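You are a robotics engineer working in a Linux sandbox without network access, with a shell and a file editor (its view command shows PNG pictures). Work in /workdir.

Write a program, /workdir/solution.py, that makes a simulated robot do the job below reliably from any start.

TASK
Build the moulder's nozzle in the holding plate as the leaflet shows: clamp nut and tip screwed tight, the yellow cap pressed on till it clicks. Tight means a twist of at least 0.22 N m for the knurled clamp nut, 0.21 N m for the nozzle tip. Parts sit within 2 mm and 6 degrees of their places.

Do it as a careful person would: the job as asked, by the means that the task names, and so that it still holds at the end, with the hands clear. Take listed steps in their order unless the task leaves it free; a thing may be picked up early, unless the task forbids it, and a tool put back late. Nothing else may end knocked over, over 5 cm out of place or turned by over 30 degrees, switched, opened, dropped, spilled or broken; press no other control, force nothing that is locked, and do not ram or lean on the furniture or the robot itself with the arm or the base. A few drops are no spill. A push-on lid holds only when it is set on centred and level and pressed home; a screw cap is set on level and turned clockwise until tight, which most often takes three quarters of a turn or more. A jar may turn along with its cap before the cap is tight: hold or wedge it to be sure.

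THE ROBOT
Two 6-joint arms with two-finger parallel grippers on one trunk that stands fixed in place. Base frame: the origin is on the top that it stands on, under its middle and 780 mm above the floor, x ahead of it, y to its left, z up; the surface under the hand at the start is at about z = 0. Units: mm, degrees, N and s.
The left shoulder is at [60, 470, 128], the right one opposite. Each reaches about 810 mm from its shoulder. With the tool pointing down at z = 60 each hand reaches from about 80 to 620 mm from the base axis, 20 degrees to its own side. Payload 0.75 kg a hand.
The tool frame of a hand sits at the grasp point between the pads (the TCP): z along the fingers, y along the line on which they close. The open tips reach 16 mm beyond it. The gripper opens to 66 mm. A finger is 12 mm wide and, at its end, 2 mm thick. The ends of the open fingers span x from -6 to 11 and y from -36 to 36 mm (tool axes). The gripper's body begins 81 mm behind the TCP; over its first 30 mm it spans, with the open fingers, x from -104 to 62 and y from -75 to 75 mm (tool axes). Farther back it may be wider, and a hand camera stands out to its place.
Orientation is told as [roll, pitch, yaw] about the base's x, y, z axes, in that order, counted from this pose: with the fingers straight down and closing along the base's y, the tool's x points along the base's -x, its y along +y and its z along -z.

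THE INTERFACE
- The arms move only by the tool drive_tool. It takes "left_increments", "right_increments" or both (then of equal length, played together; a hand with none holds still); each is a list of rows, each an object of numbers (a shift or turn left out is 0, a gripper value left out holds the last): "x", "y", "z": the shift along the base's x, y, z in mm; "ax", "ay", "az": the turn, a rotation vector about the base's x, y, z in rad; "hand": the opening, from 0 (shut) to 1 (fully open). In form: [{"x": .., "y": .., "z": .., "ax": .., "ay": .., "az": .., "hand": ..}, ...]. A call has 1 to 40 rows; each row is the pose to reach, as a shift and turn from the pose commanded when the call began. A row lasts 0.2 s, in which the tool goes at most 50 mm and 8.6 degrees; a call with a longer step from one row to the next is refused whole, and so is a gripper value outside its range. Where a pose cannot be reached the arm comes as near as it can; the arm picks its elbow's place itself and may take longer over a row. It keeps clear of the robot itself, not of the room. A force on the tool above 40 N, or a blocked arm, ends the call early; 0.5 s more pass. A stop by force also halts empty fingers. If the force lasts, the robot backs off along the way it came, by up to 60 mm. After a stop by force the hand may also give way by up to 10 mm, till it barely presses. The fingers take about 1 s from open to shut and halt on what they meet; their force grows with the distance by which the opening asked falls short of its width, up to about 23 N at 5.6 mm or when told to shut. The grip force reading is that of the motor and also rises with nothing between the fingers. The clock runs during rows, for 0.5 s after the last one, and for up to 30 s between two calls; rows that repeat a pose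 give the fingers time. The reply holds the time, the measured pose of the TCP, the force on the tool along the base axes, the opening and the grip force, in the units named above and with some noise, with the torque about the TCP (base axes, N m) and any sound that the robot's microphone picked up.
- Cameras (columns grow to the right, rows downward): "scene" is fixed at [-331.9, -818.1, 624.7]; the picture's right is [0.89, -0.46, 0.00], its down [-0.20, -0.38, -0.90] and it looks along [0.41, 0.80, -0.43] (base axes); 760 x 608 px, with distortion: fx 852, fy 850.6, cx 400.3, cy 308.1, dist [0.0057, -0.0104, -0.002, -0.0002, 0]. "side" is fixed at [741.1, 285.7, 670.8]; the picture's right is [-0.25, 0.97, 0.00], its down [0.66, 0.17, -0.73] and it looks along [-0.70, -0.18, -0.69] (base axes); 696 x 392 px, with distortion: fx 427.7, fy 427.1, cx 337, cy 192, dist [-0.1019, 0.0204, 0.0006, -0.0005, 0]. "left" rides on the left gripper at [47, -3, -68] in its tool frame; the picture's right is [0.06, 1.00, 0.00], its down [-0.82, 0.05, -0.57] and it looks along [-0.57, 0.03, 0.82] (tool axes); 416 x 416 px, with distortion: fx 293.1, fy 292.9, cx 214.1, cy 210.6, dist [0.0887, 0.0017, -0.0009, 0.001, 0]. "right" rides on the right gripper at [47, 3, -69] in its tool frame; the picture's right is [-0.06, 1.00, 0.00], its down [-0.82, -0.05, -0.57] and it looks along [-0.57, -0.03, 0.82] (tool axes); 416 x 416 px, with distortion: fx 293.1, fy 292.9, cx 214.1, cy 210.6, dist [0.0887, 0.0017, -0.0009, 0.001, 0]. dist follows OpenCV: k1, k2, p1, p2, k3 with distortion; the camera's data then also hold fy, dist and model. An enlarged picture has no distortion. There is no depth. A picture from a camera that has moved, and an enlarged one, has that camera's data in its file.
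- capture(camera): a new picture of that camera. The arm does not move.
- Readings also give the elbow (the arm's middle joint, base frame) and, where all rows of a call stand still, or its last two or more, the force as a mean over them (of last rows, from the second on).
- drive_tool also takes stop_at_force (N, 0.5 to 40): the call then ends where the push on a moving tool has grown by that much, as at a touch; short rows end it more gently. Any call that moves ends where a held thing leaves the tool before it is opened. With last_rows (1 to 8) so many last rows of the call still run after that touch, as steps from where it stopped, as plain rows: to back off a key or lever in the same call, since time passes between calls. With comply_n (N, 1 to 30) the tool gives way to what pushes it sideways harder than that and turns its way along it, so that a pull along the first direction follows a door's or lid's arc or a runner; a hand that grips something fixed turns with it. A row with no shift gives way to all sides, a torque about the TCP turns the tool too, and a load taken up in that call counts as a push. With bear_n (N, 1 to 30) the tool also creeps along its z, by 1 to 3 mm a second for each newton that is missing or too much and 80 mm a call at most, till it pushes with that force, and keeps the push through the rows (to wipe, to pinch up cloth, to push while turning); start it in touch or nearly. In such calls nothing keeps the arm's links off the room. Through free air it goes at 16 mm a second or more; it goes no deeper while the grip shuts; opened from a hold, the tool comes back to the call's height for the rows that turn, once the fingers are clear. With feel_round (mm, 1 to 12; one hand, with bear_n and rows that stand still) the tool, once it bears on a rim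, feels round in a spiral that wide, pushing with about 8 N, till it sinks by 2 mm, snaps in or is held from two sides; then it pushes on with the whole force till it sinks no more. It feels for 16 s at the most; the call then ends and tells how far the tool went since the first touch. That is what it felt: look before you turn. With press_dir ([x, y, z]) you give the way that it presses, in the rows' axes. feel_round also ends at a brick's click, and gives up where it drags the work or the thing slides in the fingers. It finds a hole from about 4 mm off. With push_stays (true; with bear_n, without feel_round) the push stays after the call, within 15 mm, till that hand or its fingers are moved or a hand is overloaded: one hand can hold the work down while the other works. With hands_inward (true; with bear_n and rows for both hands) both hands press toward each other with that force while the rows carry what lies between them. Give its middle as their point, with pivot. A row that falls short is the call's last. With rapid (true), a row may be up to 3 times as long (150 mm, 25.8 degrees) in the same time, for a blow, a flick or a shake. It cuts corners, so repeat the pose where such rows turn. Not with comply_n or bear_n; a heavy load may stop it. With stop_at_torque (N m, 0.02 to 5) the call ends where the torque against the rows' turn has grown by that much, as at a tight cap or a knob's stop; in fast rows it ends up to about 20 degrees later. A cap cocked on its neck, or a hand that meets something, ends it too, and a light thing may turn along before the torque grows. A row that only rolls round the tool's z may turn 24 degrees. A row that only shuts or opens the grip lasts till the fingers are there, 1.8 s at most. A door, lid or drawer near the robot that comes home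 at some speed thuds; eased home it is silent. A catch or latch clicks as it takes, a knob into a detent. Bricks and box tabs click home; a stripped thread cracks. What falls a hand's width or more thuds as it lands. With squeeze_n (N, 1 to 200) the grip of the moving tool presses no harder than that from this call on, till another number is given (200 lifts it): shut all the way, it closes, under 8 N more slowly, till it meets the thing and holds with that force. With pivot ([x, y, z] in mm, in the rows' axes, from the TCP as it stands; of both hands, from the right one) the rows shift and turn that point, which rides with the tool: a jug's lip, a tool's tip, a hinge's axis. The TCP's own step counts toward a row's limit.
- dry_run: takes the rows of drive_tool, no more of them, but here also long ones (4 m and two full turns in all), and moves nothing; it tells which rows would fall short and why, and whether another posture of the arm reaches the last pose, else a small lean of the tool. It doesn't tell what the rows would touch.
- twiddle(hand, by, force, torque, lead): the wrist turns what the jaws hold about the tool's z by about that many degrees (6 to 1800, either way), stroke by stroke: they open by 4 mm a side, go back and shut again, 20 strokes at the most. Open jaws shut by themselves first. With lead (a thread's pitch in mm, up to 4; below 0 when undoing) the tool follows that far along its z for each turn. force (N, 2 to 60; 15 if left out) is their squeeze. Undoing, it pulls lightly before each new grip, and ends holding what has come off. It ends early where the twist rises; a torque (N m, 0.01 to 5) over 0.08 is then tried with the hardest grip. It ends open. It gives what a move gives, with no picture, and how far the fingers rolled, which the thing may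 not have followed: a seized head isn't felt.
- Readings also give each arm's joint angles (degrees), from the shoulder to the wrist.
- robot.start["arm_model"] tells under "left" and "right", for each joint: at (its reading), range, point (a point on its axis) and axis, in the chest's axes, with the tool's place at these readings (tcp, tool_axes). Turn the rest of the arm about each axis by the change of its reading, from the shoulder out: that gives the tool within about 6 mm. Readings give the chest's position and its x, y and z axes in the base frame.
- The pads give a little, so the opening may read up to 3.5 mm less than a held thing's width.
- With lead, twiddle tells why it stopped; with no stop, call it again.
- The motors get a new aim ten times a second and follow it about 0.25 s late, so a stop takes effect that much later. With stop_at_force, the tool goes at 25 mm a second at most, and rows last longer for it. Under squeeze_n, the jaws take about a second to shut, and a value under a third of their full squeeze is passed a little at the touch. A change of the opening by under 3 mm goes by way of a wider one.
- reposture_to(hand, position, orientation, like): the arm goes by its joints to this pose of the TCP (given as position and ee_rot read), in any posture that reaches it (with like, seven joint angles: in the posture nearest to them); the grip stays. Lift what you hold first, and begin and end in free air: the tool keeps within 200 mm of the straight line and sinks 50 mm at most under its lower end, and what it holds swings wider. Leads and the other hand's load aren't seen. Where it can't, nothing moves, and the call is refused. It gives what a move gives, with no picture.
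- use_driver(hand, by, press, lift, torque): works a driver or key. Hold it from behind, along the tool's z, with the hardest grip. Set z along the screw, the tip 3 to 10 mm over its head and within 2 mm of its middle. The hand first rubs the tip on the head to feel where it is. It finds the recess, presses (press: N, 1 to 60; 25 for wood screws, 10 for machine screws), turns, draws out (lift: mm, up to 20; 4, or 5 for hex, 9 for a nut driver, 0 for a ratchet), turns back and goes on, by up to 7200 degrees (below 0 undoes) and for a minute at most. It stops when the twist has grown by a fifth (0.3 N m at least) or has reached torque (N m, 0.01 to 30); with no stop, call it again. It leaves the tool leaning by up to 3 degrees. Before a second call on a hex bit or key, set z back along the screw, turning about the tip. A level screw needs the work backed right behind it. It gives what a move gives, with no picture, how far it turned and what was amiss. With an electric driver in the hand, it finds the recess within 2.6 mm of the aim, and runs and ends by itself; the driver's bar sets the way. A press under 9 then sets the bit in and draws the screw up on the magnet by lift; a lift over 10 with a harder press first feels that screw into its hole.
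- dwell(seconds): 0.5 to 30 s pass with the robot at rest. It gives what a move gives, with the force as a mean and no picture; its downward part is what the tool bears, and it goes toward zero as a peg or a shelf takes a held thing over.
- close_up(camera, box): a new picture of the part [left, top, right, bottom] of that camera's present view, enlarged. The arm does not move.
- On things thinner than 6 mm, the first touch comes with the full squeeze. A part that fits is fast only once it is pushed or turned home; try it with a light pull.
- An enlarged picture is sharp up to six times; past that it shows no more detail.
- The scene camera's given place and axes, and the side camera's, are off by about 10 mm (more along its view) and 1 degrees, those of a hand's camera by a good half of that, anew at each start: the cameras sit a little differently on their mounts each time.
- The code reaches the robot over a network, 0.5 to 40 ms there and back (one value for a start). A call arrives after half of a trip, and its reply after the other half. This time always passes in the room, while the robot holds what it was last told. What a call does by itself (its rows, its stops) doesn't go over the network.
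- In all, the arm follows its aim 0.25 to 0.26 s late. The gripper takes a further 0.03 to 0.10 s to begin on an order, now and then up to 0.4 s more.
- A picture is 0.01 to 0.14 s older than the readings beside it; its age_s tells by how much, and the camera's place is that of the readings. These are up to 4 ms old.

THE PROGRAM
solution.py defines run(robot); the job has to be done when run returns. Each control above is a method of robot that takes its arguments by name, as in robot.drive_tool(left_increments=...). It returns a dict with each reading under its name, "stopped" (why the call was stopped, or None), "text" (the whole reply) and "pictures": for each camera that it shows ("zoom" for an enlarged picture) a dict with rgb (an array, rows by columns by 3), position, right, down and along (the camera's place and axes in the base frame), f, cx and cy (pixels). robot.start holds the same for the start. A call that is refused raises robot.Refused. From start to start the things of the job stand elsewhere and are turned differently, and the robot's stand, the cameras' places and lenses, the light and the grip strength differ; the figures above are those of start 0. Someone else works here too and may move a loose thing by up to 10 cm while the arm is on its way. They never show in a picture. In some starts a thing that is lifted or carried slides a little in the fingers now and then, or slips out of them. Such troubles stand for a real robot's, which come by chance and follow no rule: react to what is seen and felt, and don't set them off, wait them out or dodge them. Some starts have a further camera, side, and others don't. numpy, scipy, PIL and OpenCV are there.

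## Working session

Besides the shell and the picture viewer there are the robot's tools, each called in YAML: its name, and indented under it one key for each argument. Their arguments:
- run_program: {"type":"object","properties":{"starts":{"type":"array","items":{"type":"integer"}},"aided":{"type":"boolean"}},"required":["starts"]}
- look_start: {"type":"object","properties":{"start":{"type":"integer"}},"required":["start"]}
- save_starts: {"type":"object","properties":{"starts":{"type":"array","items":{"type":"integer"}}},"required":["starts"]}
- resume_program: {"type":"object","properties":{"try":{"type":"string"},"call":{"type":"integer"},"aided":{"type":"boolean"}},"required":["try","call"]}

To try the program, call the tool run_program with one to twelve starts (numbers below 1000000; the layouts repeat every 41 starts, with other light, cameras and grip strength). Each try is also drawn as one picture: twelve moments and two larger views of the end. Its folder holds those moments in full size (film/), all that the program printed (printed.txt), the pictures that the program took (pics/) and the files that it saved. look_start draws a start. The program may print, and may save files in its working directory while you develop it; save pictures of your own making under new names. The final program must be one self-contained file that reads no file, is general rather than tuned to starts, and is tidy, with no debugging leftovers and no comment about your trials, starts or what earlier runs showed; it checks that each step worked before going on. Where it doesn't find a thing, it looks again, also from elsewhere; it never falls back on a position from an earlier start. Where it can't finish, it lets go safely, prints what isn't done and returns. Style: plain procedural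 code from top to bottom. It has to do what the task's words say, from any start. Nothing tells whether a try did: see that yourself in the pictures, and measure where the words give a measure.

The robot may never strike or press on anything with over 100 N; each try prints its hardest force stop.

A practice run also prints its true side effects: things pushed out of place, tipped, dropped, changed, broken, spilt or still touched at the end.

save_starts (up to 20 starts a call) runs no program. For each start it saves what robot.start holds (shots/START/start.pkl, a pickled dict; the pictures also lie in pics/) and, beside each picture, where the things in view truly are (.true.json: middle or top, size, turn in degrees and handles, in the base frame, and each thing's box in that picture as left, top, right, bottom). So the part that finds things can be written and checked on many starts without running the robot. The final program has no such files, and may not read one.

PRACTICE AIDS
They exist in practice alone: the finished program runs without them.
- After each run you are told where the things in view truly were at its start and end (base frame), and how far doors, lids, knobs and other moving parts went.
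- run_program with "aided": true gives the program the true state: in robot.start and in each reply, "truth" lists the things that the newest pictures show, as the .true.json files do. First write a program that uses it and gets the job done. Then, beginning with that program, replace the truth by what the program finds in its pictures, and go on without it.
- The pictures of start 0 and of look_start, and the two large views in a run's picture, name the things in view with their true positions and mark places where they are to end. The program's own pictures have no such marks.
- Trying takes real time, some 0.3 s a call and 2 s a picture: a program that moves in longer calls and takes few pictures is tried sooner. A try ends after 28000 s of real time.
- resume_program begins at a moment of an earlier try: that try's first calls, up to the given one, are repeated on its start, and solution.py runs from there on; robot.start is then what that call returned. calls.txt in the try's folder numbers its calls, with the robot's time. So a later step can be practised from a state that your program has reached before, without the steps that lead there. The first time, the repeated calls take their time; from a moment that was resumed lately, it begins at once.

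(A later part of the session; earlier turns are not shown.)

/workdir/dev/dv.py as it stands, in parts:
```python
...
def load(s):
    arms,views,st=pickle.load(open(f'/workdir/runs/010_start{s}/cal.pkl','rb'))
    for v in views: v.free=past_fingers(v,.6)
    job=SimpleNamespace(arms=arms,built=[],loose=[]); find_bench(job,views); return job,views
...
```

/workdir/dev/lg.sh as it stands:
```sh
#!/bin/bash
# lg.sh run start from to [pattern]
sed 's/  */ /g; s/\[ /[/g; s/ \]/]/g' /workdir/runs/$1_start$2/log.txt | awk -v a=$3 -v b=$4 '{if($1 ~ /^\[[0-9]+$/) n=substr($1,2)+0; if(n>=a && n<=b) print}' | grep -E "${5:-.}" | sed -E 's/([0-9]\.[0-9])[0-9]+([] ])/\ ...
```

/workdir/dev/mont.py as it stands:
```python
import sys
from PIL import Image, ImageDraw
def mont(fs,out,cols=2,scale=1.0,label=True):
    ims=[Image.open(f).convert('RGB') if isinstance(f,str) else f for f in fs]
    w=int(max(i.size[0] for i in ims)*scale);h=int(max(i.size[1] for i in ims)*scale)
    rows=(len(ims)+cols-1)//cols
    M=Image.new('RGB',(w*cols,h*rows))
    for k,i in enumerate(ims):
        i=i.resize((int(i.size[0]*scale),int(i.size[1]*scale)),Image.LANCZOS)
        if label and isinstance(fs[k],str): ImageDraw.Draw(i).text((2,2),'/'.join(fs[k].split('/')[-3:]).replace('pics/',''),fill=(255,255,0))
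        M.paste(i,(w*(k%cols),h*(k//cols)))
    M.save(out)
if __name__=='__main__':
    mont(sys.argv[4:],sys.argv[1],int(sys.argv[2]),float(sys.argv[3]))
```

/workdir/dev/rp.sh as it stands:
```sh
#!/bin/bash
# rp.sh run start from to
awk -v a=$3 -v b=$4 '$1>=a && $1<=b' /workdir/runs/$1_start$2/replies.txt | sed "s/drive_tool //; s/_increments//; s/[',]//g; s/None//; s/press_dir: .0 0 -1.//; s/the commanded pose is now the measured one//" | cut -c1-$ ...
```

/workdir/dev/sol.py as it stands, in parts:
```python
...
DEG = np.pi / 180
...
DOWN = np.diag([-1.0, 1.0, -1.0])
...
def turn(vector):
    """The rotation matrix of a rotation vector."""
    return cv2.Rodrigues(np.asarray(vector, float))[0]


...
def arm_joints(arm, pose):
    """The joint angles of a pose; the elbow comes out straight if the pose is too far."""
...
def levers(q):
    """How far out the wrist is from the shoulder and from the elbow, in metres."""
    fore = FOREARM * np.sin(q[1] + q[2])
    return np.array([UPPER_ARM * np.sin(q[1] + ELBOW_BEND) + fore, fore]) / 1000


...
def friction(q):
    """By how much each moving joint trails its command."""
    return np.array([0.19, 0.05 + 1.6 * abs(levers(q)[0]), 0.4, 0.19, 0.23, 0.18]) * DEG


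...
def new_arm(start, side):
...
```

```bash
cd /workdir; dev/rp.sh 024 11 990 1030 130
```

```text
990 1769.5 {left: 2} ([330.1 46.0 173.3] [19.1 58.6 80.1] [0.8 -0.8 -0.7] [-0.05 0.06 -0.03] 47.3)  []
991 1777.1 {left: 33} ([310.5 -3.5 190.6] [3.5 1.5 -94.8] [-1.6 2.2 0.6] [0.15 0.05 0.01] 47.3)  []
993 1779.7 {left: 9 rapid: True} ([311.2 -3.7 188.4] [-0.9 -4.8 55.1] [2.3 -1.7 1.9] [0.18 0.02 0.05] 47.3)  []
994 1780.6 {left: 2} ([311.4 -4.2 187.0] [-0.8 -4.8 55.2] [-0.4 1.8 0.2] [0.03 -0.03 -0.01] 47.3)  []
996 1782.8 {left: 5} ([310.9 0.1 162.2] [-2.0 -3.7 56.5] [7.9 -17.1 3.7] [0.22 0.05 0.03] 47.3)  []
997 1784.3 {left: 5} ([311.3 -2.0 163.6] [-3.5 -2.7 56.1] [7.1 -14.4 4.0] [0.2 0.06 0.06] 47.3)  []
998 1786.5 {left: 2 squeeze_n: 10} ([310.8 -0.7 158.9] [-3.1 -2.9 56.1] [-3.4 6.9 -0.1] [-0.2 -0.12 -0.04] 31.9)  []
999 1793.2 {left: 31 stop_at_torque: 0.13} ([313.0 -2.0 160.1] [-4.4 4.6 176.5] [6.1 -12.0 5.4] [0.08 0.02 0.06] 31.9)  []
1000 1794.5 {left: 2 squeeze_n: 200} ([312.7 -1.5 170.2] [-6.8 5.3 176.3] [-6.7 14.4 -4.0] [-0.28 -0.03 -0.05] 47.9)  []
1001 1797.9 {left: 14 rapid: True} ([313.8 -2.3 155.7] [-1.3 -6.0 56.1] [8.5 -16.7 3.1] [0.16 0.17 0.03] 47.9)  []
1002 1799.4 {left: 5} ([309.5 -2.5 164.1] [-3.7 -2.0 55.4] [7.5 -16.0 3.2] [0.24 0.03 0.04] 47.9)  []
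1003 1800.9 {left: 5} ([310.0 -2.7 164.8] [-4.0 -2.0 55.5] [8.0 -15.8 3.8] [0.18 0.18 0.02] 47.9)  []
1004 1803.6 {left: 2 squeeze_n: 10} ([310.8 -1.0 164.1] [-3.5 -2.0 55.6] [-1.4 3.4 -0.6] [0.05 -0.06 0.02] 33.9)  []
1005 1810.4 {left: 31 stop_at_torque: 0.13} ([312.8 -2.2 160.4] [-3.0 4.2 176.3] [7.1 -12.5 4.1] [-0.11 0.12 -0.02] 32.2)  []
1006 1811.5 {left: 2 squeeze_n: 200} ([313.0 -0.2 169.1] [-5.2 4.7 176.4] [-6.6 12.9 -4.8] [-0.26 -0.03 -0.05] 48.1)  []
1007 1814.9 {left: 14 rapid: True} ([315.1 -1.5 155.8] [-1.6 -4.9 56.3] [7.9 -16.7 3.2] [0.16 0.17 0.02] 48.1)  []
1008 1816.4 {left: 5} ([311.9 -2.3 163.0] [-3.6 -2.2 56.2] [7.5 -16.7 3.4] [0.25 0.01 0.0] 48.1)  []
1009 1818.5 {left: 2 squeeze_n: 10} ([310.9 0.1 156.7] [-2.9 -2.6 56.1] [2.5 -5.0 0.5] [0.11 0.11 0.03] 31.9)  []
1010 1825.7 {left: 31 stop_at_torque: 0.13} ([310.5 -2.5 159.5] [-3.7 3.8 176.7] [4.9 -13.0 5.4] [0.02 0.17 0.06] 32.1)  []
1011 1826.8 {left: 2 squeeze_n: 200} ([309.5 -0.9 169.2] [-6.4 4.3 176.8] [-6.2 13.6 -4.6] [-0.24 -0.03 -0.09] 47.9)  []
1012 1830.2 {left: 14 rapid: True} ([311.5 -1.4 156.1] [-1.1 -5.2 56.6] [3.1 -7.1 -1.5] [-0.14 0.03 -0.04] 47.9)  []
1013 1831.7 {left: 5} ([311.1 -1.1 163.7] [-3.9 -2.3 56.4] [8.4 -15.5 3.4] [0.23 0.04 0.02] 47.9)  []
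1014 1833.8 {left: 2 squeeze_n: 10} ([311.4 -1.0 160.9] [-3.9 -2.2 56.4] [6.9 -12.9 7.3] [0.23 0.18 0.04] 31.7)  []
1015 1843.8 {left: 31 stop_at_torque: 0.13} ([310.6 -2.1 161.2] [-3.2 4.5 176.6] [6.0 -11.3 4.9] [-0.05 0.1 0.03] 32.0)  []
1016 1845.1 {left: 2 squeeze_n: 200} ([309.8 -1.3 170.3] [-5.8 5.1 176.6] [-6.1 13.4 -4.9] [-0.24 -0.04 -0.03] 48.1)  []
1017 1848.5 {left: 14 rapid: True} ([310.9 -2.4 158.2] [-1.8 -4.9 56.3] [6.7 -13.1 2.2] [0.07 0.02 0.03] 48.1)  []
1018 1850.0 {left: 5} ([310.4 -1.9 162.4] [-3.7 -2.1 55.8] [8.5 -16.6 3.7] [0.23 0.02 -0.01] 48.1)  []
1019 1852.1 {left: 2 squeeze_n: 10} ([310.0 -1.0 160.3] [-3.5 -2.2 55.8] [3.1 -6.2 2.5] [0.31 0.1 0.03] 31.8)  []
1020 1858.9 {left: 31 stop_at_torque: 0.13} ([311.8 -2.2 160.3] [-3.3 4.2 176.6] [7.1 -13.4 7.1] [0.02 0.14 0.03] 32.4)  []
1021 1860.0 {left: 2 squeeze_n: 200} ([312.0 -1.8 170.4] [-5.7 4.9 176.6] [-5.9 12.9 -4.8] [-0.23 -0.07 -0.01] 48.4)  []
1022 1863.3 {left: 14 rapid: True} ([313.7 -2.2 156.6] [-1.7 -5.1 56.6] [7.8 -16.2 3.6] [0.15 0.15 0.03] 48.4)  []
1023 1864.9 {left: 5} ([310.5 -2.0 162.9] [-3.8 -2.1 56.3] [5.6 -11.8 2.3] [0.23 0.05 0.04] 48.4)  []
1024 1867.0 {left: 2 squeeze_n: 10} ([311.3 -1.1 157.5] [-3.5 -2.1 56.4] [1.8 -4.3 0.0] [-0.08 -0.06 0.02] 31.7)  []
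1025 1874.6 {left: 31 stop_at_torque: 0.13} ([311.2 -2.4 158.7] [-3.7 4.1 176.9] [7.2 -14.8 6.9] [0.03 0.15 0.08] 32.5)  []
1026 1875.7 {left: 2 squeeze_n: 200} ([312.9 -1.7 168.0] [-6.3 4.5 177.2] [-6.5 14.5 -4.1] [-0.27 -0.04 -0.06] 48.4)  []
1027 1879.0 {left: 14 rapid: True} ([312.9 -2.8 153.4] [-1.3 -5.2 56.8] [9.0 -17.8 2.8] [0.14 0.14 0.0] 48.4)  []
1028 1880.6 {left: 5} ([311.6 -2.3 160.6] [-3.9 -2.2 56.5] [7.4 -16.2 3.4] [0.26 0.05 0.03] 48.4)  []
1029 1882.7 {left: 2 squeeze_n: 10} ([311.0 -1.8 158.2] [-3.7 -2.2 56.5] [3.4 -6.8 1.4] [0.12 -0.01 0.0] 31.9)  []
1030 1889.5 {left: 31 stop_at_torque: 0.13} ([311.8 -2.2 158.0] [-3.4 4.5 178.1] [4.7 -12.3 8.2] [0.01 0.16 0.23] 32.3)  []
```

```bash
cd /workdir; cat > dev/tl.py <<'E'
import sys,re,numpy as np
run,s=sys.argv[1:3]
L=open(f'/workdir/runs/{run}_start{s}/replies.txt').read().split('\n')
def parse(l):
    m=re.search(r'\(\[([^\]]*)\], \[([^\]]*)\]',l)
    if not m: return None
    p=np.array(eval(m[1])); r=np.array(eval(m[2])); y=np.radians(r[2])
    return p,np.array([r[0]*np.cos(y)-r[1]*np.sin(y),r[0]*np.sin(y)+r[1]*np.cos(y)]),r[2]
np.set_printoptions(precision=1,suppress=True)
n=0
for i,l in enumerate(L):
    if 'stop_at_torque' in l:
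        n+=1
        if n%3==1: print(l.split()[0],'left' if 'left' in l[:40] else 'right',parse(l)[0],*[parse(L[k])[1] for k in range(i-2,i+3) if parse(L[k])],parse(L[i-1])[2],parse(l)[2])
E
for s in 2 28 11 7 13; do echo s$s; python3 dev/tl.py 024 $s; done; grep -n "^1025 \|^1025\b" runs/024_start11/calls.txt | cut -c1-600
```

```text
s2
317 right [247.6   3.4 140.5] [-0.3  0.4] [-0.4  0.4] [-2.4  3.2] [-3.9  5.7] [-2.3  3.1] -178.7 -58.1
333 right [249.6   1.9 138. ] [0.2 0.4] [0.1 0.4] [-2.1  3.5] [-3.4  5.9] [-2.  3.] -178.0 -57.7
348 right [244.3   4.7 136.7] [-2.1  2.6] [-2.6  2.7] [-2.8  1.5] [-2.8  1.5] [-2.8  1.4] -178.2 139.0
457 right [249.2   2.  157.7] [0.3 0.1] [-0.3  0.2] [-1.9  2.8] [-3.1  5. ] [-2.1  2.6] -177.9 -57.4
470 right [249.8   1.9 157. ] [-2.1  2.4] [-2.3  2.6] [-4.2  4.8] [-6.  7.] [-4.4  4.9] -177.2 -56.5
s28
532 left [320.9   3.3 135.2] [ 0.7 -1.2] [ 1.1 -1. ] [ 3.8 -1.3] [ 6.1 -1.8] [ 4.  -0.8] 62.4 -177.4
554 left [320.9   3.  135.4] [ 0.9 -0.9] [ 0.9 -1. ] [ 4.4 -1.1] [ 7.  -1.5] [ 4.3 -1. ] 63.5 -176.0
569 left [327.2   6.1 134.3] [ 4. -1.] [ 4.1 -0.9] [ 4.  -0.1] [ 3.8 -0.2] [ 3.9 -0.2] 64.6 24.7
657 left [322.3   2.4 153.7] [ 0.7 -1.3] [ 1.2 -0.8] [ 4.1 -1. ] [ 6.4 -1.5] [ 4.5 -0.4] 63.5 -176.0
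672 left [321.1   2.7 156. ] [ 0.5 -1. ] [ 0.7 -0.6] [ 3.5 -1. ] [ 5.7 -1.6] [ 3.9 -0.3] 63.3 -176.2
s11
377 left [309.8  -2.9 141.8] [ 0.1 -4.4] [ 0.4 -4.3] [ 3.8 -4.8] [ 6.5 -5.9] [ 3.7 -4.5] 55.0 175.1
393 left [311.   -3.  142.5] [-0.2 -4.2] [-0.  -4.2] [ 3.5 -4.4] [ 6.4 -5.3] [ 3.4 -4.4] 54.5 174.9
408 left [312.8  -1.9 139.9] [ 3.3 -4.3] [ 3.5 -4.3] [ 3.1 -2.7] [ 3.1 -2.7] [ 3.1 -2.7] 53.8 12.6
539 left [296.1 -18.9 139.5] [ 0.4 -5. ] [ 0.9 -4.9] [ 0.7 -3.7] [ 0.7 -4.2] [ 0.7 -4.2] 77.6 46.1
560 left [297.  -18.7 138.5] [ 0.6 -5. ] [ 1.1 -4.9] [ 0.6 -3.7] [ 0.5 -3.7] [ 0.6 -3.7] 82.6 47.2
581 left [298.9 -17.1 137.6] [-0.2 -4.3] [ 0.1 -4. ] [-0.  -3.5] [-0.1 -3.5] [ 0.9 -4.6] 48.0 34.4
603 left [297.5 -16.7 132.2] [-0.  -4.4] [ 0.6 -4.1] [ 0.4 -3.4] [ 0.5 -3.5] [ 1.1 -4.3] 41.1 25.0
692 left [310.8  -2.3 141.2] [ 0.  -4.2] [ 0.1 -4.1] [-0.6 -2.5] [-0.7 -2.9] [-0.6 -2.8] 55.1 21.3
812 left [309.3  -1.7 139. ] [ 0. -4.] [ 0.2 -4. ] [ 0.  -3.6] [-0.1 -3.6] [-0.  -3.6] 36.7 18.2
935 left [311.5  -1.7 134. ] [ 0.3 -5. ] [ 1.2 -4.6] [ 0.8 -4.4] [ 0.8 -4.4] [ 0.8 -4.2] 84.6 54.7
1010 left [310.5  -2.5 159.5] [-0.2 -4.2] [ 0.5 -3.9] [ 3.5 -4. ] [ 6.1 -4.7] [ 3.7 -3.8] 56.1 176.7
1025 left [311.2  -2.4 158.7] [-0.4 -4.3] [-0.2 -4.1] [ 3.5 -4.3] [ 6.1 -4.8] [ 3.6 -3.9] 56.4 176.9
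s7
479 right [283.    2.4 140.2] [0.5 0.1] [0.3 0.3] [-1.9  3. ] [-3.2  5.3] [-1.9  2.9] 176.5 -62.9
494 right [280.1   4.7 139.5] [ 0.8 -0. ] [0.4 0.2] [-1.1  2.8] [-2.4  5.2] [-1.2  2.6] 178.1 -60.9
511 right [281.6   1.1 135.7] [ 0.7 -0. ] [ 0.6 -0. ] [ 0.1 -1.1] [ 0.1 -1.1] [ 0.1 -1.1] 179.2 143.8
662 right [283.2   2.1 157.3] [ 1.3 -0.1] [0.9 0.2] [-0.5  1.9] [-1.5  3.1] [-1.5  2.1] 177.5 -62.2
679 right [282.9   2.1 159.6] [0.7 0.3] [0.5 0.3] [-1.2  3.1] [-2.3  5.4] [-1.6  2.6] 177.6 -62.2
s13
350 right [226.4   2.9 133.9] [1.5 0.8] [1.3 0.9] [-0.3  2.7] [-1.5  4.4] [-0.9  3. ] -147.8 -27.7
369 right [223.6   5.  140.2] [1.6 0.8] [1.6 0.9] [-0.5  3.5] [-1.8  5.9] [-0.6  3.3] -147.5 -26.9
387 right [225.6   2.2 135.4] [1.9 0.7] [1.9 0.8] [ 1.  -0.2] [ 1.  -0.2] [ 1.  -0.2] -147.0 179.7
587 right [225.6   4.  164.2] [1.6 0.7] [1.4 0.8] [-0.8  3.5] [-2.1  5.9] [-0.8  3.2] -168.2 -47.4
606 right [226.2   3.2 160.8] [1.9 0.4] [1.5 0.4] [-0.7  2.8] [-2.2  4.8] [-1.  3.] -167.6 -47.3
621 right [225.4   3.1 159.7] [1.9 0.6] [1.8 0.5] [1.7 0.1] [1.7 0. ] [1.7 0.1] -166.7 -179.5
1025:1025 1874.6 s drive_tool
```

```bash
cd /workdir; ls runs/009*; ls dev; grep -l "rec.pkl" dev/*.py
```

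```text
runs/009_start14:
calls.txt
film
film.png
log.pkl
pics
printed.txt
rec.pkl
solution.py

runs/009_start15:
calls.txt
film
film.png
log.pkl
pics
printed.txt
rec.pkl
solution.py

runs/009_start17:
calls.txt
film
film.png
log.pkl
pics
printed.txt
rec.pkl
solution.py

runs/009_start18:
calls.txt
film
film.png
log.pkl
pics
printed.txt
rec.pkl
solution.py
__pycache__
a.png
a.txt
b.txt
boxes.py
build.py
c1.py
c2.py
c3.py
c4.py
c5.py
c6.py
c7.py
c8.py
c9.py
closeups.pkl
cloud.npy
cols.pkl
dv.py
ed.py
f1.py
fric.py
h.py
kin.py
lg.sh
lib0.py
m1.png
m2.png
meas.py
mont.py
names.py
nut.sh
p1.py
p2.py
poses.pkl
q1.py
q2.py
q3.py
q4.py
q5.py
q6.py
q7.py
q8.py
r1.py
r2.py
rings.sh
rp.sh
s1.py
s10.py
s11.py
s12.py
s2.py
s3.py
s4.py
s5.py
s6.py
s7.py
s8.py
s9.py
sol.py
stats.py
study.py
study2.py
study3.py
stviews.pkl
t_all.py
t_cap.py
t_e1.py
t_e2.py
t_e3.py
t_e4.py
t_e5.py
t_f1.py
t_survey.py
t_u.py
tl.py
truth.py
x.py
dev/fric.py
dev/t_e1.py
```

```bash
cd /workdir; cat dev/fric.py; sed -n 1,60p dev/t_e1.py; python3 - <<'E'
import pickle,sys,numpy as np
sys.path.insert(0,'/workdir/dev')
from sol import *
np.set_printoptions(precision=2,suppress=True)
for s in range(0,41,3):
    d=pickle.load(open(f'/workdir/shots/{s}/start.pkl','rb'))
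    for side in('left','right'):
        arm=new_arm(d,side)
        axes = Rotation.from_euler("xyz", d[side + "_ee_rot"], degrees=True).as_matrix() @ DOWN
        q=arm_joints(arm,(np.array(d[side+'_position']),axes))
        print(s,side,d[side+'_position'],d[side+'_ee_rot'],levers(q),round((q[1]+q[2]+q[4])/DEG-180,2),end=' | ')
    print()
E
```

```text
import sys,pickle; sys.path.insert(0,'dev')
import numpy as np, kin
from scipy.spatial.transform import Rotation as Rot
from scipy.optimize import least_squares
np.set_printoptions(precision=2,suppress=True,linewidth=200)
def jac(h,q):
    p,R,pts,ax=kin.fk(h,q,True); return np.r_[np.cross(ax,p-pts).T*np.pi/180,ax.T]
for s in (14,15):
  rec=pickle.load(open(f'runs/009_start{s}/rec.pkl','rb'))
  for h in('left','right'):
    for R in (rec[:80],rec[80:]):
        Cq=np.array([kin.ik(h,*c[h]) for c,r in R]); C=np.degrees(Cq); Q=np.degrees([kin.ik(h,r[h+'_position'],kin.Rrpy(r[h+'_ee_rot'])) for c,r in R])
        J=np.array([jac(h,q) for q in Cq]); Ji=np.linalg.inv(J); dt=np.r_[.7,np.diff([r['t'] for c,r in R])]
        E=np.einsum('nij,nj->ni',J,C-Q)
        W=np.array([np.r_[r[h+'_force'],r[h+'_torque']] for c,r in R]); tau=np.einsum('nij,ni->nj',J*np.r_[[180/np.pi/1000]*3,1,1,1][None,:,None],W)
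        def aim(x):
            I=x[6:12].copy(); g=np.repeat(x[18:20],3); lk=np.repeat(x[20:22],3); A=[]
            for k in range(len(R)):
                I=I*np.exp(-lk*dt[k])+dt[k]*g*(E[k]+x[12:18]); A.append(C[k]+Ji[k]@I+x[22:28])
            return np.array(A)
        def f(x):
            A=aim(x); return np.clip(Q[:-1],A[1:]-x[:6],A[1:]+x[:6])-Q[1:]
        x0=np.r_[.2,.6,.4,.2,.2,.2,np.zeros(6),-E.mean(0),.05,.05,0,0,-(C-Q).mean(0)]
        r=least_squares(lambda x:np.r_[f(x).ravel(),(x-x0)*.01],x0); x=r.x
        print(s,h[0],'d',x[:6],'gain',x[18:20],'leak',x[20:22],'sd',f(x).std(0))
        A=aim(x)-Q; o=[np.polyfit(tau[:,j],A[:,j],1) for j in range(6)]
        print('    deg/Nm',np.array(o)[:,0],'off',np.array(o)[:,1],'res',np.array([(np.polyval(o[j],tau[:,j])-A[:,j]).std() for j in range(6)]))
def run(robot):
    robot=begin(robot)
    job=SimpleNamespace(robot=robot,arms=[new_arm(robot.start,s) for s in('left','right')])
    take_readings(job,robot.start)
    for a in job.arms: a.aim=a.q
    L,R=job.arms; views=[]
    Rp=[(300,-60,195,0,20),(150,0,200,0,25),(130,-150,220,0,30),(170,-300,220,0,30),(330,-310,220,0,25),(340,-170,220,20,25),(290,-200,190,70,0),(310,-150,200,125,0),(300,-120,200,180,0),(230,-40,190,130,0)]
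    Lp=[(300,230,220,0,25),(150,300,220,0,30),(130,150,220,0,30),(170,40,200,0,25),(320,90,200,0,20),(340,400,220,-20,25),(290,470,200,-70,0),(310,330,200,-125,0),(330,260,200,-180,0),(230,400,190,-130,0)]
    for r,l in zip(Rp,Lp):
        ways=[(a,joint_way(a,a.q,readings_for(a,(np.array(p[:3],float),hand_axes(p[3]*DEG,p[4]*DEG))))) for a,p in((R,r),(L,l))]
        follow(job,ways)
        views+=[wide_view(job,a) for a,w in ways]
    log(calibrate(job,views),L.errors/DEG,L.mount[0],R.errors/DEG,R.mount[0]); job.cal=None
    follow(job,[(R,joint_way(R,R.q,readings_for(R,(np.array([280,-330,230.]),hand_axes(1.)))))])
    checkpoint(job,'calibrated')
    rec=[]
    def note(tag): rec.append((tag,job.reply['t'],L.aim.copy(),L.q.copy(),L.force.copy()))
    rng=np.random.default_rng(0)
    for i in range(5):
        pose=(np.array([290,20,170.])+rng.normal(size=3)*[10,10,6],hand_axes(-1.))
        play(job,[(L,joint_way(L,L.aim,readings_for(L,pose)))]); note('move')
        for d in(.5,1,2,4): take_readings(job,robot.dwell(seconds=d)); note('dwell')
        for n in(1,5,10): play(job,[(L,[L.aim]*n)]); note('rows')
    for j in (0,1,2,4):
        for sg in [1]*7+[-1]*12:
            play(job,[(L,[L.aim+np.eye(6)[j]*sg*(.3 if j==1 else .15)*DEG])]); note(f'j{j+1}')
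    pickle.dump(rec,open('rec.pkl','wb'))
0 left [286.6, 305.1, 324.5] [0.4, 0.4, 0.0] [0.28 0.29] 0.56 | 0 right [289.2, 2.4, 215.5] [-0.9, 0.4, 0.1] [0.53 0.28] 0.98 | 
3 left [328.1, 129.2, 217.6] [0.7, 0.5, -0.3] [0.44 0.3 ] 0.86 | 3 right [314.3, -161.1, 217.8] [-0.6, 0.6, 0.3] [0.4 0.3] 0.85 | 
6 left [453.4, 385.0, 217.0] [0.2, 0.9, -0.1] [0.41 0.3 ] 0.92 | 6 right [288.8, -3.7, 215.4] [-0.9, 0.5, 0.1] [0.52 0.28] 1.03 | 
9 left [307.4, 173.7, 241.0] [0.6, 0.6, -0.2] [0.39 0.3 ] 0.85 | 9 right [332.3, -117.0, 254.0] [-0.7, 0.4, 0.2] [0.45 0.29] 0.8 | 
12 left [336.6, 104.0, 260.9] [0.7, 0.5, -0.4] [0.46 0.29] 0.86 | 12 right [351.3, -224.0, 217.3] [-0.4, 0.7, 0.2] [0.38 0.3 ] 0.79 | 
15 left [336.6, 102.9, 215.9] [0.8, 0.6, -0.3] [0.46 0.3 ] 1.0 | 15 right [315.4, -157.0, 217.2] [-0.5, 0.7, 0.3] [0.41 0.3 ] 0.83 | 
18 left [315.3, 449.0, 326.5] [0.0, 0.7, 0.0] [0.26 0.29] 0.7 | 18 right [395.2, -469.2, 203.0] [0.1, 0.9, 0.1] [0.34 0.3 ] 0.9 | 
21 left [395.5, 376.9, 250.1] [0.3, 0.7, -0.1] [0.35 0.3 ] 0.75 | 21 right [395.5, -469.6, 203.4] [0.1, 0.9, -0.2] [0.34 0.3 ] 0.9 | 
24 left [288.1, 12.2, 215.6] [0.8, 0.4, -0.3] [0.51 0.29] 0.89 | 24 right [335.0, -249.6, 281.0] [-0.6, 0.6, 0.3] [0.36 0.3 ] 0.84 | 
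27 left [372.4, 188.4, 216.9] [0.6, 0.6, -0.3] [0.42 0.3 ] 0.85 | 27 right [321.0, -145.7, 216.8] [-0.7, 0.5, 0.2] [0.42 0.3 ] 0.86 | 
30 left [288.0, 11.1, 216.9] [0.8, 0.5, -0.4] [0.52 0.29] 0.94 | 30 right [311.6, -279.7, 318.7] [-0.6, 0.5, 0.1] [0.32 0.29] 0.76 | 
33 left [334.8, 110.4, 250.3] [0.7, 0.6, -0.3] [0.46 0.29] 0.92 | 33 right [331.2, -122.0, 217.7] [-0.7, 0.6, 0.2] [0.44 0.3 ] 0.92 | 
36 left [315.8, 329.2, 318.2] [0.3, 0.5, -0.1] [0.29 0.29] 0.58 | 36 right [288.7, 2.4, 215.4] [-0.9, 0.5, 0.2] [0.53 0.28] 1.03 | 
39 left [285.4, 45.5, 265.2] [0.9, 0.4, -0.3] [0.48 0.28] 0.98 | 39 right [402.6, -314.4, 217.6] [-0.4, 0.7, 0.1] [0.38 0.3 ] 0.8 | 
```

```bash
cd /workdir; cat > dev/sag.py <<'E'
import sys,pickle; sys.path.insert(0,'dev')
from sol import *
np.set_printoptions(precision=2,suppress=True,linewidth=200)
for s in (14,15,17,18):
  rec=pickle.load(open(f'runs/009_start{s}/rec.pkl','rb'))
  for h in('left','right'):
    arm=SimpleNamespace(shoulder=np.array([60,470*(1 if h=='left' else -1),128.]))
    Q=np.array([arm_joints(arm,(np.array(r[h+'_position']),Rotation.from_euler('xyz',r[h+'_ee_rot'],degrees=True).as_matrix()@DOWN)) for c,r in rec])
    if s==14: print(len(rec),rec[0][0][h][0],Rotation.from_matrix(rec[0][0][h][1]@DOWN).as_rotvec(degrees=True),Q.min(0)/DEG,Q.max(0)/DEG)
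    def f(x):
        out=[]
        for k in range(1,len(rec)):
            p,R=rec[k][0][h]; c=arm_joints(arm,(p+x[:3],R@turn(x[3:6]*DEG)))
            l=levers(c); c=c+np.r_[0,x[6]*l[0]+x[8],x[7]*l[1],0,x[9],0]*DEG
            out.append(np.clip(Q[k-1],c-friction(c),c+friction(c))-Q[k])
        return np.array(out)/DEG
    r=least_squares(lambda x:np.r_[f(x).ravel(),x*.02],np.zeros(10),loss='soft_l1',f_scale=.2,max_nfev=15)
    print(s,h,r.x,'sd',np.median(abs(f(r.x)),0),'was',np.median(abs(f(0*r.x)),0))
E
python3 dev/sag.py
```

```text
160 [285.37 110.09 199.12] [-0.04 -0.08 -0.15] [-58.43 -26.55  76.64  -2.52  83.62 -60.5 ] [-49.55  14.76 122.61   1.96  89.49 -47.69]
14 left [-0.71  1.42  8.38  0.84 -0.65 -0.    3.28  1.44 -0.36 -0.16] sd [0.04 0.03 0.06 0.06 0.09 0.09] was [0.04 0.11 0.2  0.08 0.34 0.11]
160 [ 199.77 -249.82  199.05] [ 0.09  0.   -0.15] [ 57.23 -18.26  44.31  -2.71  81.69  55.04] [ 65.65  38.26 116.41   1.63 100.77  66.88]
14 right [-1.   -1.08 11.15 -0.71 -0.58 -0.03  2.31  4.03  0.01 -0.94] sd [0.04 0.05 0.08 0.06 0.09 0.06] was [0.07 0.07 0.16 0.11 0.27 0.09]
15 left [-0.26  1.46  5.1   0.79 -0.58  0.01  2.49 -0.75 -0.15  0.51] sd [0.06 0.04 0.06 0.06 0.08 0.12] was [0.08 0.1  0.16 0.07 0.29 0.14]
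15 right [-0.22 -0.61 10.13 -0.72 -0.64 -0.    2.93  3.19 -0.15 -0.69] sd [0.05 0.04 0.09 0.06 0.09 0.1 ] was [0.06 0.07 0.15 0.13 0.28 0.1 ]
17 left [ 0.93 -0.05  3.9   0.29 -0.79 -0.02  3.23  1.85 -0.41 -0.  ] sd [0.05 0.04 0.06 0.06 0.08 0.08] was [0.08 0.05 0.12 0.4  0.12 0.16]
17 right [ 0.17 -1.83  6.03  0.68 -0.63 -0.05  3.21  2.02 -0.5  -0.84] sd [0.05 0.05 0.08 0.06 0.11 0.09] was [0.19 0.07 0.29 0.72 0.51 0.18]
18 left [-0.35  0.46  7.94 -0.11 -0.6   0.05  3.21  4.4  -0.34 -1.05] sd [0.07 0.04 0.07 0.06 0.09 0.08] was [0.23 0.05 0.1  0.44 0.15 0.26]
18 right [ 0.42 -0.81  8.32  0.19 -0.87 -0.02  2.49  2.65  0.05 -0.64] sd [0.03 0.05 0.08 0.07 0.1  0.1 ] was [0.21 0.07 0.3  0.7  0.54 0.24]
```

```bash
cd /workdir; cat dev/rings.sh; for s in 2 4 7 8 11 13 15 21 28 30; do echo "== $s"; dev/rings.sh 024 $s | cut -c1-900; done
```

```text
#!/bin/bash
/workdir/dev/lg.sh $1 $2 0 9999 | tr -d '[]' | awk -v s=$2 'BEGIN{printf "%s:",s} /CHECKPOINT/{k=$4; if(k=="heater"||k=="sensor"||k=="knurled") printf "\n   %s@%s ",substr(k,1,1),$1} (k=="heater"||k=="sensor") && $3=="seat"{printf "%.1f ",$NF} $3=="spin"{printf "(%s) ",$NF} $3=="push"{printf "r%s ",$6} k=="knurled" && $3=="twists"{printf "T "} END{print ""}' | cut -c1-${3:-200}
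== 2
2:
   h@198 -1.7 
   h@217 -4.1 (-1.4) 
   s@238 -4.4 (-2.1) 
   h@261 -0.4 
   k@283 T (-4.6) (-4.4) (-4.8) (-2.4) 
== 4
4:
   h@206 -1.9 
   h@229 -2.5 
   s@252 -6.1 (6.1) r3.6 r1.2 r2.1 r3.9 r1.4 r-1.0 (-11.5) r4.5 r0.9 r-2.8 (6.0) r1.3 r0.1 (-13.6) r6.7 r1.2 r1.0 r-0.6 (-0.3) 
   h@494 -0.8 
   k@560 T (-5.6) r7.9 r8.0 r7.6 r5.9 r7.0 r6.6 r4.1 r1.5 r5.2 T (-5.5) r4.4 r4.3 r4.3 r4.3 r9.4 r10.8 r10.3 r14.6 r37.4 T (-23.3) r9.2 r8.0 r7.9 r5.9 r7.8 r4.0 r0.5 T 
== 7
7:
   h@275 -5.4 (-4.7) r1.4 r1.3 r-0.0 (-3.6) 
   h@324 -2.4 
   s@345 -1.7 
   h@368 -16.6 (88.2) r9.3 r8.6 r1.0 r1.0 r0.2 (-15.2) r7.0 r3.8 r-1.0 (-1.2) 
   k@443 T (-6.2) r7.5 r6.7 r4.0 r4.5 r3.9 r3.8 r2.7 r2.5 r-0.4 T (-4.7) (-3.0) (-5.1) (-2.3) 
== 8
8:
   h@388 0.3 
   h@408 -3.9 (-2.2) 
   s@433 -4.1 (-5.0) r6.6 r2.3 r1.7 r5.0 r1.7 r1.8 r1.8 r-2.4 (5.5) r1.7 r-0.5 (-3.7) 
   h@512 -1.6 
   k@535 T (-1.4) (-18.4) r2.9 r2.2 r1.4 r1.8 r2.7 r6.6 r9.2 r6.7 r4.2 T (1.1) (-15.3) r4.0 r0.3 T (-2.0) (-18.3) r11.8 r12.8 r7.4 r6.8 r4.3 r-7.6 T 
== 11
11:
   h@242 0.4 (-0.8) 
   h@265 0.6 (-0.0) 
   s@293 -2.6 
   h@317 1.4 (0.5) 
   k@343 T (-4.0) (-3.0) (3.3) r7.4 r4.7 r8.4 r12.9 r10.1 r7.6 r5.1 r2.6 r1.1 T (-3.4) (7.4) r8.5 r3.9 r1.4 r-4.0 T (-5.0) (-3.9) (-9.0) r2.3 r1.9 r2.0 r-6.4 T (-4.8) (-4.0) (2.4) r4.8 r-4.7 T (-4.5) 
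== 13
13:
   h@225 -2.6 
   h@245 -2.2 
   s@266 0.9 (-1.2) 
   h@288 -3.4 
   k@313 T (-5.7) r8.6 r6.2 r5.9 r5.9 r4.6 r5.5 r6.3 r4.3 r26.6 T (-5.3) r8.9 r8.3 r6.6 r5.6 r6.5 r3.1 r4.2 r5.2 r5.1 T (-4.6) (-2.6) (-3.5) (-3.4) 
== 15
15:
   h@226 -6.2 (-6.1) r3.4 r3.6 r3.8 r0.0 (-2.9) 
   h@277 -5.5 (-4.9) r2.0 r4.0 r2.8 r-0.2 (1.2) r2.9 r2.5 r2.3 r0.6 (-2.0) 
   s@348 0.5 (5.3) r8.7 r6.2 r8.1 r6.2 r3.3 r-2.6 (-17.5) r11.0 r9.5 r5.3 r5.0 r3.0 r0.8 (1.3) r10.0 r7.3 r0.4 (-11.9) r4.3 r7.6 r8.6 r5.1 r0.2 (12.4) r5.2 r-0.9 (-9.0) r7.2 r3.9 r0.4 (12.2) r8.4 r8.9
   h@557 -5.0 (-3.9) r2.0 r3.3 r2.3 r-3.9 (2.6) r4.1 r1.5 r1.5 r-0.1 (-3.1) 
   k@633 T (-6.2) r10.2 r7.6 r9.2 r13.6 r7.8 r4.6 r7.3 r36.7 r29.1 T (-6.1) r9.7 r9.0 r9.3 r8.5 r7.1 r7.2 r6.1 r-2.7 T (-5.7) r6.8 r9.9 r8.2 r8.1 r8.1 r5.7 r5.2 r4.6 r5.0 T (-6.4) r9.4 r8.5 r9.3 r5.9 
== 21
21:
   h@296 -0.7 
   h@318 -4.7 (-4.0) r3.1 r2.7 r0.8 (-1.8) 
   s@363 2.1 (10.8) r7.9 r3.8 r-3.0 (-4.7) r3.0 r2.6 r0.8 r0.4 (-1.7) 
   h@428 -12.3 (-12.0) r9.3 r5.5 r2.2 r-0.0 (-1.3) 
   k@474 T (-4.0) (-4.9) (-3.9) (-4.7) 
== 28
28:
   h@390 -0.5 
   h@411 -1.8 
   s@431 -2.4 
   h@453 -6.6 (-7.6) r4.3 r-1.3 (-0.8) 
   k@499 T (-2.6) (-4.2) (-3.2) (-2.7) 
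== 30
30:
   h@251 -3.5 
   h@277 -2.6 
   s@300 -4.0 (-5.7) r1.4 r1.4 r0.6 (-3.7) 
   h@348 -0.2 
   k@368 T (-10.4) r8.2 r9.6 r8.6 r8.7 r8.8 r9.6 r7.7 r8.8 r8.8 T T (-8.8) r9.4 r8.0 r10.1 r14.0 r12.1 r12.8 r13.7 r12.7 r13.0 T (-9.1) r8.7 r9.5 r7.3 r10.4 r9.0 r10.1 r7.9 r8.6 r8.4 T (-8.7) r12.2 r1
```

```bash
cd /workdir; for s in 0 5 6 14 16 17 19 20 30 33 36; do dev/rings.sh 023 $s 160 | tr '\n' ' '; echo; done; for r in 023 024; do for d in runs/${r}_start*; do s=${d##*start}; echo -n "$r/$s body: "; dev/lg.sh $r $s 0 400 | awk '/CHECKPOINT melt/{exit} $3=="seat"{v=$NF; w=$4} END{printf "%s (%s); ", v, w}'; done; echo; done
```

```text
0:    h@212 4.7 (5.6) (-5.7) (1.2)     h@268 4.6 (4.8) (-2.5)     s@307 0.0     h@328 -0.4     k@348 T (-2.3) (1.0) (-4.4) (0.2) (4.1) (-1.9) (2.1) (-3.8) (0.3) (4.2) (-0.8) (3.2) (-2.6) (0.5)  
5:    h@213 -0.2     h@242 -0.6     s@264 -4.7 (-3.1) (0.5)     h@302 -2.0     k@381 T (-3.4) (-1.6) (-0.4) (-0.8) (-1.1)  
6:    h@236 -1.9     h@256 1.6     s@276 -1.1     h@294 0.7     k@315 T (-3.3) (-3.1) (-1.9) (-0.4) (-4.5) (-0.4) (0.4) (2.3) (-1.6)  
14:    h@205 -2.2     h@223 -4.0 (-3.2) (0.7)     s@257 -1.6     h@276 -10.8 (-11.2) (-1.5)     k@314 T T (-6.1) (-3.1) (-3.4) (-0.3) (-0.2) (1.3) (-2.1)  
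16:    h@244 0.1     h@264 -0.3     s@284 -1.4     h@306 -1.6     k@327 T (-3.1) (-0.6) (14.0) (-2.6) (8.9) (-2.7) (9.5) (-2.3) (-2.5) (-0.6) (-2.8)  
17: 
19:    h@253 1.7     h@274 -2.0     s@292 5.9 (7.2) (1.2)     h@331 -0.7     k@353 T (-3.2) (-3.1) (10.3) (-4.0) (-2.9) (-1.6) (-3.8) (0.6)  
20:    h@209 -0.1     h@232 3.1 (2.3)     s@256 -1.9     h@276 -0.8     k@300 T (-1.3) (11.4) (-1.9) (-6.0) (0.5) (13.6) (1.3) (-4.0) (2.0) (-3.9) (2.8) (0.5)  
30:    h@262 -4.8 (-5.2) (-0.3)     h@301 3.8 4.2 (3.2) (-3.4) (-1.6)     s@359 0.1     h@382 1.2     k@405 T  
33:    h@200 0.1     h@222 -1.2     s@242 -1.1     h@264 1.7     k@285 T (-2.3) (0.6) (-3.6) (-0.2) (-9.5) (0.8) (4.4) (-0.3) (2.9) (-1.3) (-2.2)  
36:    h@191 -1.4     h@213 1.9     s@234 -0.1     h@254 -0.3     k@279 T (-3.2) (-2.5) (-0.5) (0.4) (-3.4) (-2.2) (-1.2) (0.7) (-2.9)  
023/0 body: 0.25 (0.48); 023/14 body: -0.39 (0.49); 023/16 body: 1.95 (0.47); 023/17 body: -0.66 (0.44); 023/19 body: -2.85 (0.44); 023/20 body: 0.77 (0.43); 023/30 body: 0.22 (0.50); 023/33 body: 0.89 (0.39); 023/36 body: 0.34 (0.43); 023/5 body: -0.21 (0.46); 023/6 body: 1.21 (0.39); 023/8 body: -2.44 (0.43); 
024/11 body: -1.32 (0.48); 024/12 body:  (); 024/13 body: -0.7 (0.43); 024/15 body: -2.06 (0.45); 024/18 body:  (); 024/2 body: -2.79 (0.41); 024/21 body: -1.55 (0.49); 024/28 body: -1.43 (0.41); 024/30 body: -3.7 (0.44); 024/4 body: -3.16 (0.46); 024/7 body: -1.51 (0.45); 024/8 body: -3.37 (0.49); 
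```

```bash
cd /workdir; dev/lg.sh 024 7 369 392 "grip l|grip r|load|settled|down|depth|seat|spin"; dev/rp.sh 024 7 381 388 150; echo; dev/lg.sh 024 21 429 452 "grip l|grip r|load|settled|down|depth|seat|spin"; dev/rp.sh 024 21 440 448 150; echo; dev/lg.sh 024 21 364 388 "grip l|grip r|load|settled|down|depth|seat|spin";  echo; dev/lg.sh 024 15 349 372 "grip l|grip r|load|settled|down|depth|seat|spin"
```

```text
[376 713s] load 0.75 k0 [-0.27 0.1 -0.5] [0.1 -0.3 1.3] 39.0
[378 717s] load 0.77 k0 [0.23 0.0 -0.2] [-0.2 0.0 0.3] 39.0
[383 723s] settled [0.36 0.16 3.3] 0.43
[384 726s] down 52.0 [0.96 2.38 -52.9] 0.19
[384 726s] depth 52.94 0.0 
[389 737s] seat 0.35 [-1.29 -1. -1.2] -16.65
[392 748s] spin 0.57 88.2
381 720.0 {left: 5} ([291.2 1.4 176.1] [-0.7 -4.6 45.5] [7.5 -16.0 3.0] [0.21 0.08 0.0] 39.0)  []
382 721.5 {left: 5} ([290.2 0.7 177.6] [-0.8 -4.6 45.6] [6.2 -13.4 3.5] [0.29 0.03 0.01] 39.0)  []
383 723.1 {left: 5} ([290.0 0.4 173.8] [-0.8 -4.6 45.7] [7.2 -15.2 3.2] [0.24 0.05 -0.01] 39.0)  []
384 726.2 {left: 13} ([291.0 2.3 117.6] [-0.2 -4.8 44.5] [1.3 -3.1 8.2] [0.16 0.14 0.07] 39.0)  []
385 727.3 {left: 2} ([290.9 2.4 117.6] [-0.2 -4.8 44.3] [-0.9 -0.3 -0.9] [-0.21 -0.14 -0.01] 53.7)  []
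386 730.0 {left: 11} ([287.4 -1.4 187.4] [0.1 -4.7 45.3] [-5.4 12.0 -4.7] [-0.19 -0.13 0.01] 53.7)  []
387 735.8 {left: 25} ([319.3 26.4 157.7] [-30.0 -7.4 -84.8] [13.7 -15.1 3.0] [0.12 0.19 -0.11] 53.7)  []
388 736.9 {left: 2} ([319.4 26.2 157.9] [-29.9 -7.5 -84.9] [-1.5 1.8 -2.6] [-0.04 -0.11 0.1] 66.2)  []

[435 810s] load 0.76 k0 [-0.45 0.0 0.2] [0.1 -0.3 -1.0] 38.9
[437 815s] load 0.73 k0 [0.58 0.0 0.0] [-0.0 0.7 0.5] 38.1
[442 822s] settled [0.51 -0.4 4.7] 0.2
[443 825s] down 52.0 [-0.42 0.62 -49.8] 0.42
[443 825s] depth 49.88 -0.6 
[448 833s] seat 0.52 [-0.95 -1.1 -1.1] -12.29
[450 839s] spin 0.68 -12.0
440 818.5 {left: 5} ([290.8 98.3 171.7] [2.0 -0.2 -28.6] [3.0 -6.1 2.4] [0.2 0.06 0.04] 38.1)  [stops so far: 1 the hardest at 40 N]
441 820.0 {left: 5} ([290.8 97.8 175.4] [2.0 -0.2 -28.6] [1.9 -3.6 2.2] [0.22 0.03 -0.01] 38.1)  [stops so far: 1 the hardest at 40 N]
442 821.6 {left: 5} ([290.5 97.0 176.1] [1.9 -0.3 -28.3] [2.9 -4.2 1.8] [0.19 0.08 0.01] 38.1)  [stops so far: 1 the hardest at 40 N]
443 824.7 {left: 13} ([289.5 97.9 121.6] [1.4 -0.7 -28.9] [1.6 -1.7 3.4] [0.16 0.15 0.04] 37.5)  [stops so far: 1 the hardest at 40 N]
444 825.9 {left: 2} ([289.2 98.0 121.2] [1.4 -0.7 -28.9] [3.4 -5.3 -0.7] [-0.07 -0.07 -0.03] 54.6)  [stops so far: 1 the hardest at 40 N]
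445 828.4 {left: 10} ([288.4 97.2 193.9] [1.4 -0.7 -28.5] [0.3 -0.2 -4.4] [-0.17 -0.14 -0.02] 54.6)  [stops so far: 1 the hardest at 40 N]
446 831.6 {left: 12} ([332.5 124.1 169.2] [-37.1 -1.9 -62.6] [0.1 -0.3 2.3] [-0.03 -0.24 0.15] 54.6)  [stops so far: 1 the hardest at 40 N]
447 832.7 {left: 2} ([332.4 123.8 169.3] [-37.2 -2.0 -62.6] [3.8 -2.4 0.1] [0.03 0.16 -0.12] 66.1)  [stops so far: 1 the hardest at 40 N]

[370 704s] load 0.77 k0 [-0.87 0.2 -0.1] [-0.5 -0.4 2.5] 35.3
[372 709s] load 0.72 k0 [0.15 -0.0 0.5] [0.5 1.4 1.2] 35.1
[376 714s] settled [-0.2 -0.1 3.86] 0.51
[377 717s] down 61.0 [-0.56 0.83 -56.1] 0.79
[377 717s] depth 56.19 0.0 
[382 726s] seat 0.47 [-0.61 -0.1 -0.2] 2.1
[384 730s] spin 0.63 10.8

[357 645s] load 0.75 k0 [-1.29 0.0 -0.0] [-0.5 0.6 -1.0] 36.3
[359 648s] load 0.71 k0 [0.33 0.0 -0.2] [0.1 -0.7 -2.0] 36.3
[363 653s] settled [0.14 0.14 3.4] 0.47
[364 657s] down 61.0 [-0.54 0.77 -54.8] 0.86
[364 657s] depth 54.81 0.0 
[369 666s] seat 0.47 [0.01 0.1 -0.4] 0.5
[371 669s] spin 0.66 5.3
```

```bash
cd /workdir/dev; python3 mont.py a.png 4 0.9 ../runs/024_start7/fits/037[0-8]*.jpg ../runs/024_start21/fits/0437*.jpg ../runs/024_start21/fits/0372*.jpg ../runs/024_start15/fits/0359*.jpg $(ls ../runs/024_start4/fits/04[0-9]*.jpg | head -0) ../runs/024_start21/fits/0384*.jpg ../runs/024_start21/fits/0450*1.jpg 2>&1 | tail -1; ls ../runs/024_start21/fits/04[45]*
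```

```text
FileNotFoundError: [Errno 2] No such file or directory: '../runs/024_start21/fits/0450*1.jpg'
../runs/024_start21/fits/0448_101.jpg
../runs/024_start21/fits/0448_102.jpg
../runs/024_start21/fits/0450_103.jpg
../runs/024_start21/fits/0450_104.jpg
../runs/024_start21/fits/0456_105.jpg
```

```bash
cd /workdir/dev; python3 mont.py a.png 4 0.9 ../runs/024_start7/fits/037[0-8]*.jpg ../runs/024_start21/fits/0437*.jpg ../runs/024_start21/fits/0372*.jpg ../runs/024_start15/fits/0359*.jpg ../runs/024_start21/fits/0450_104.jpg $(ls ../runs/024_start21/fits/0384*.jpg | tail -1)
```

```text
(no output)
```

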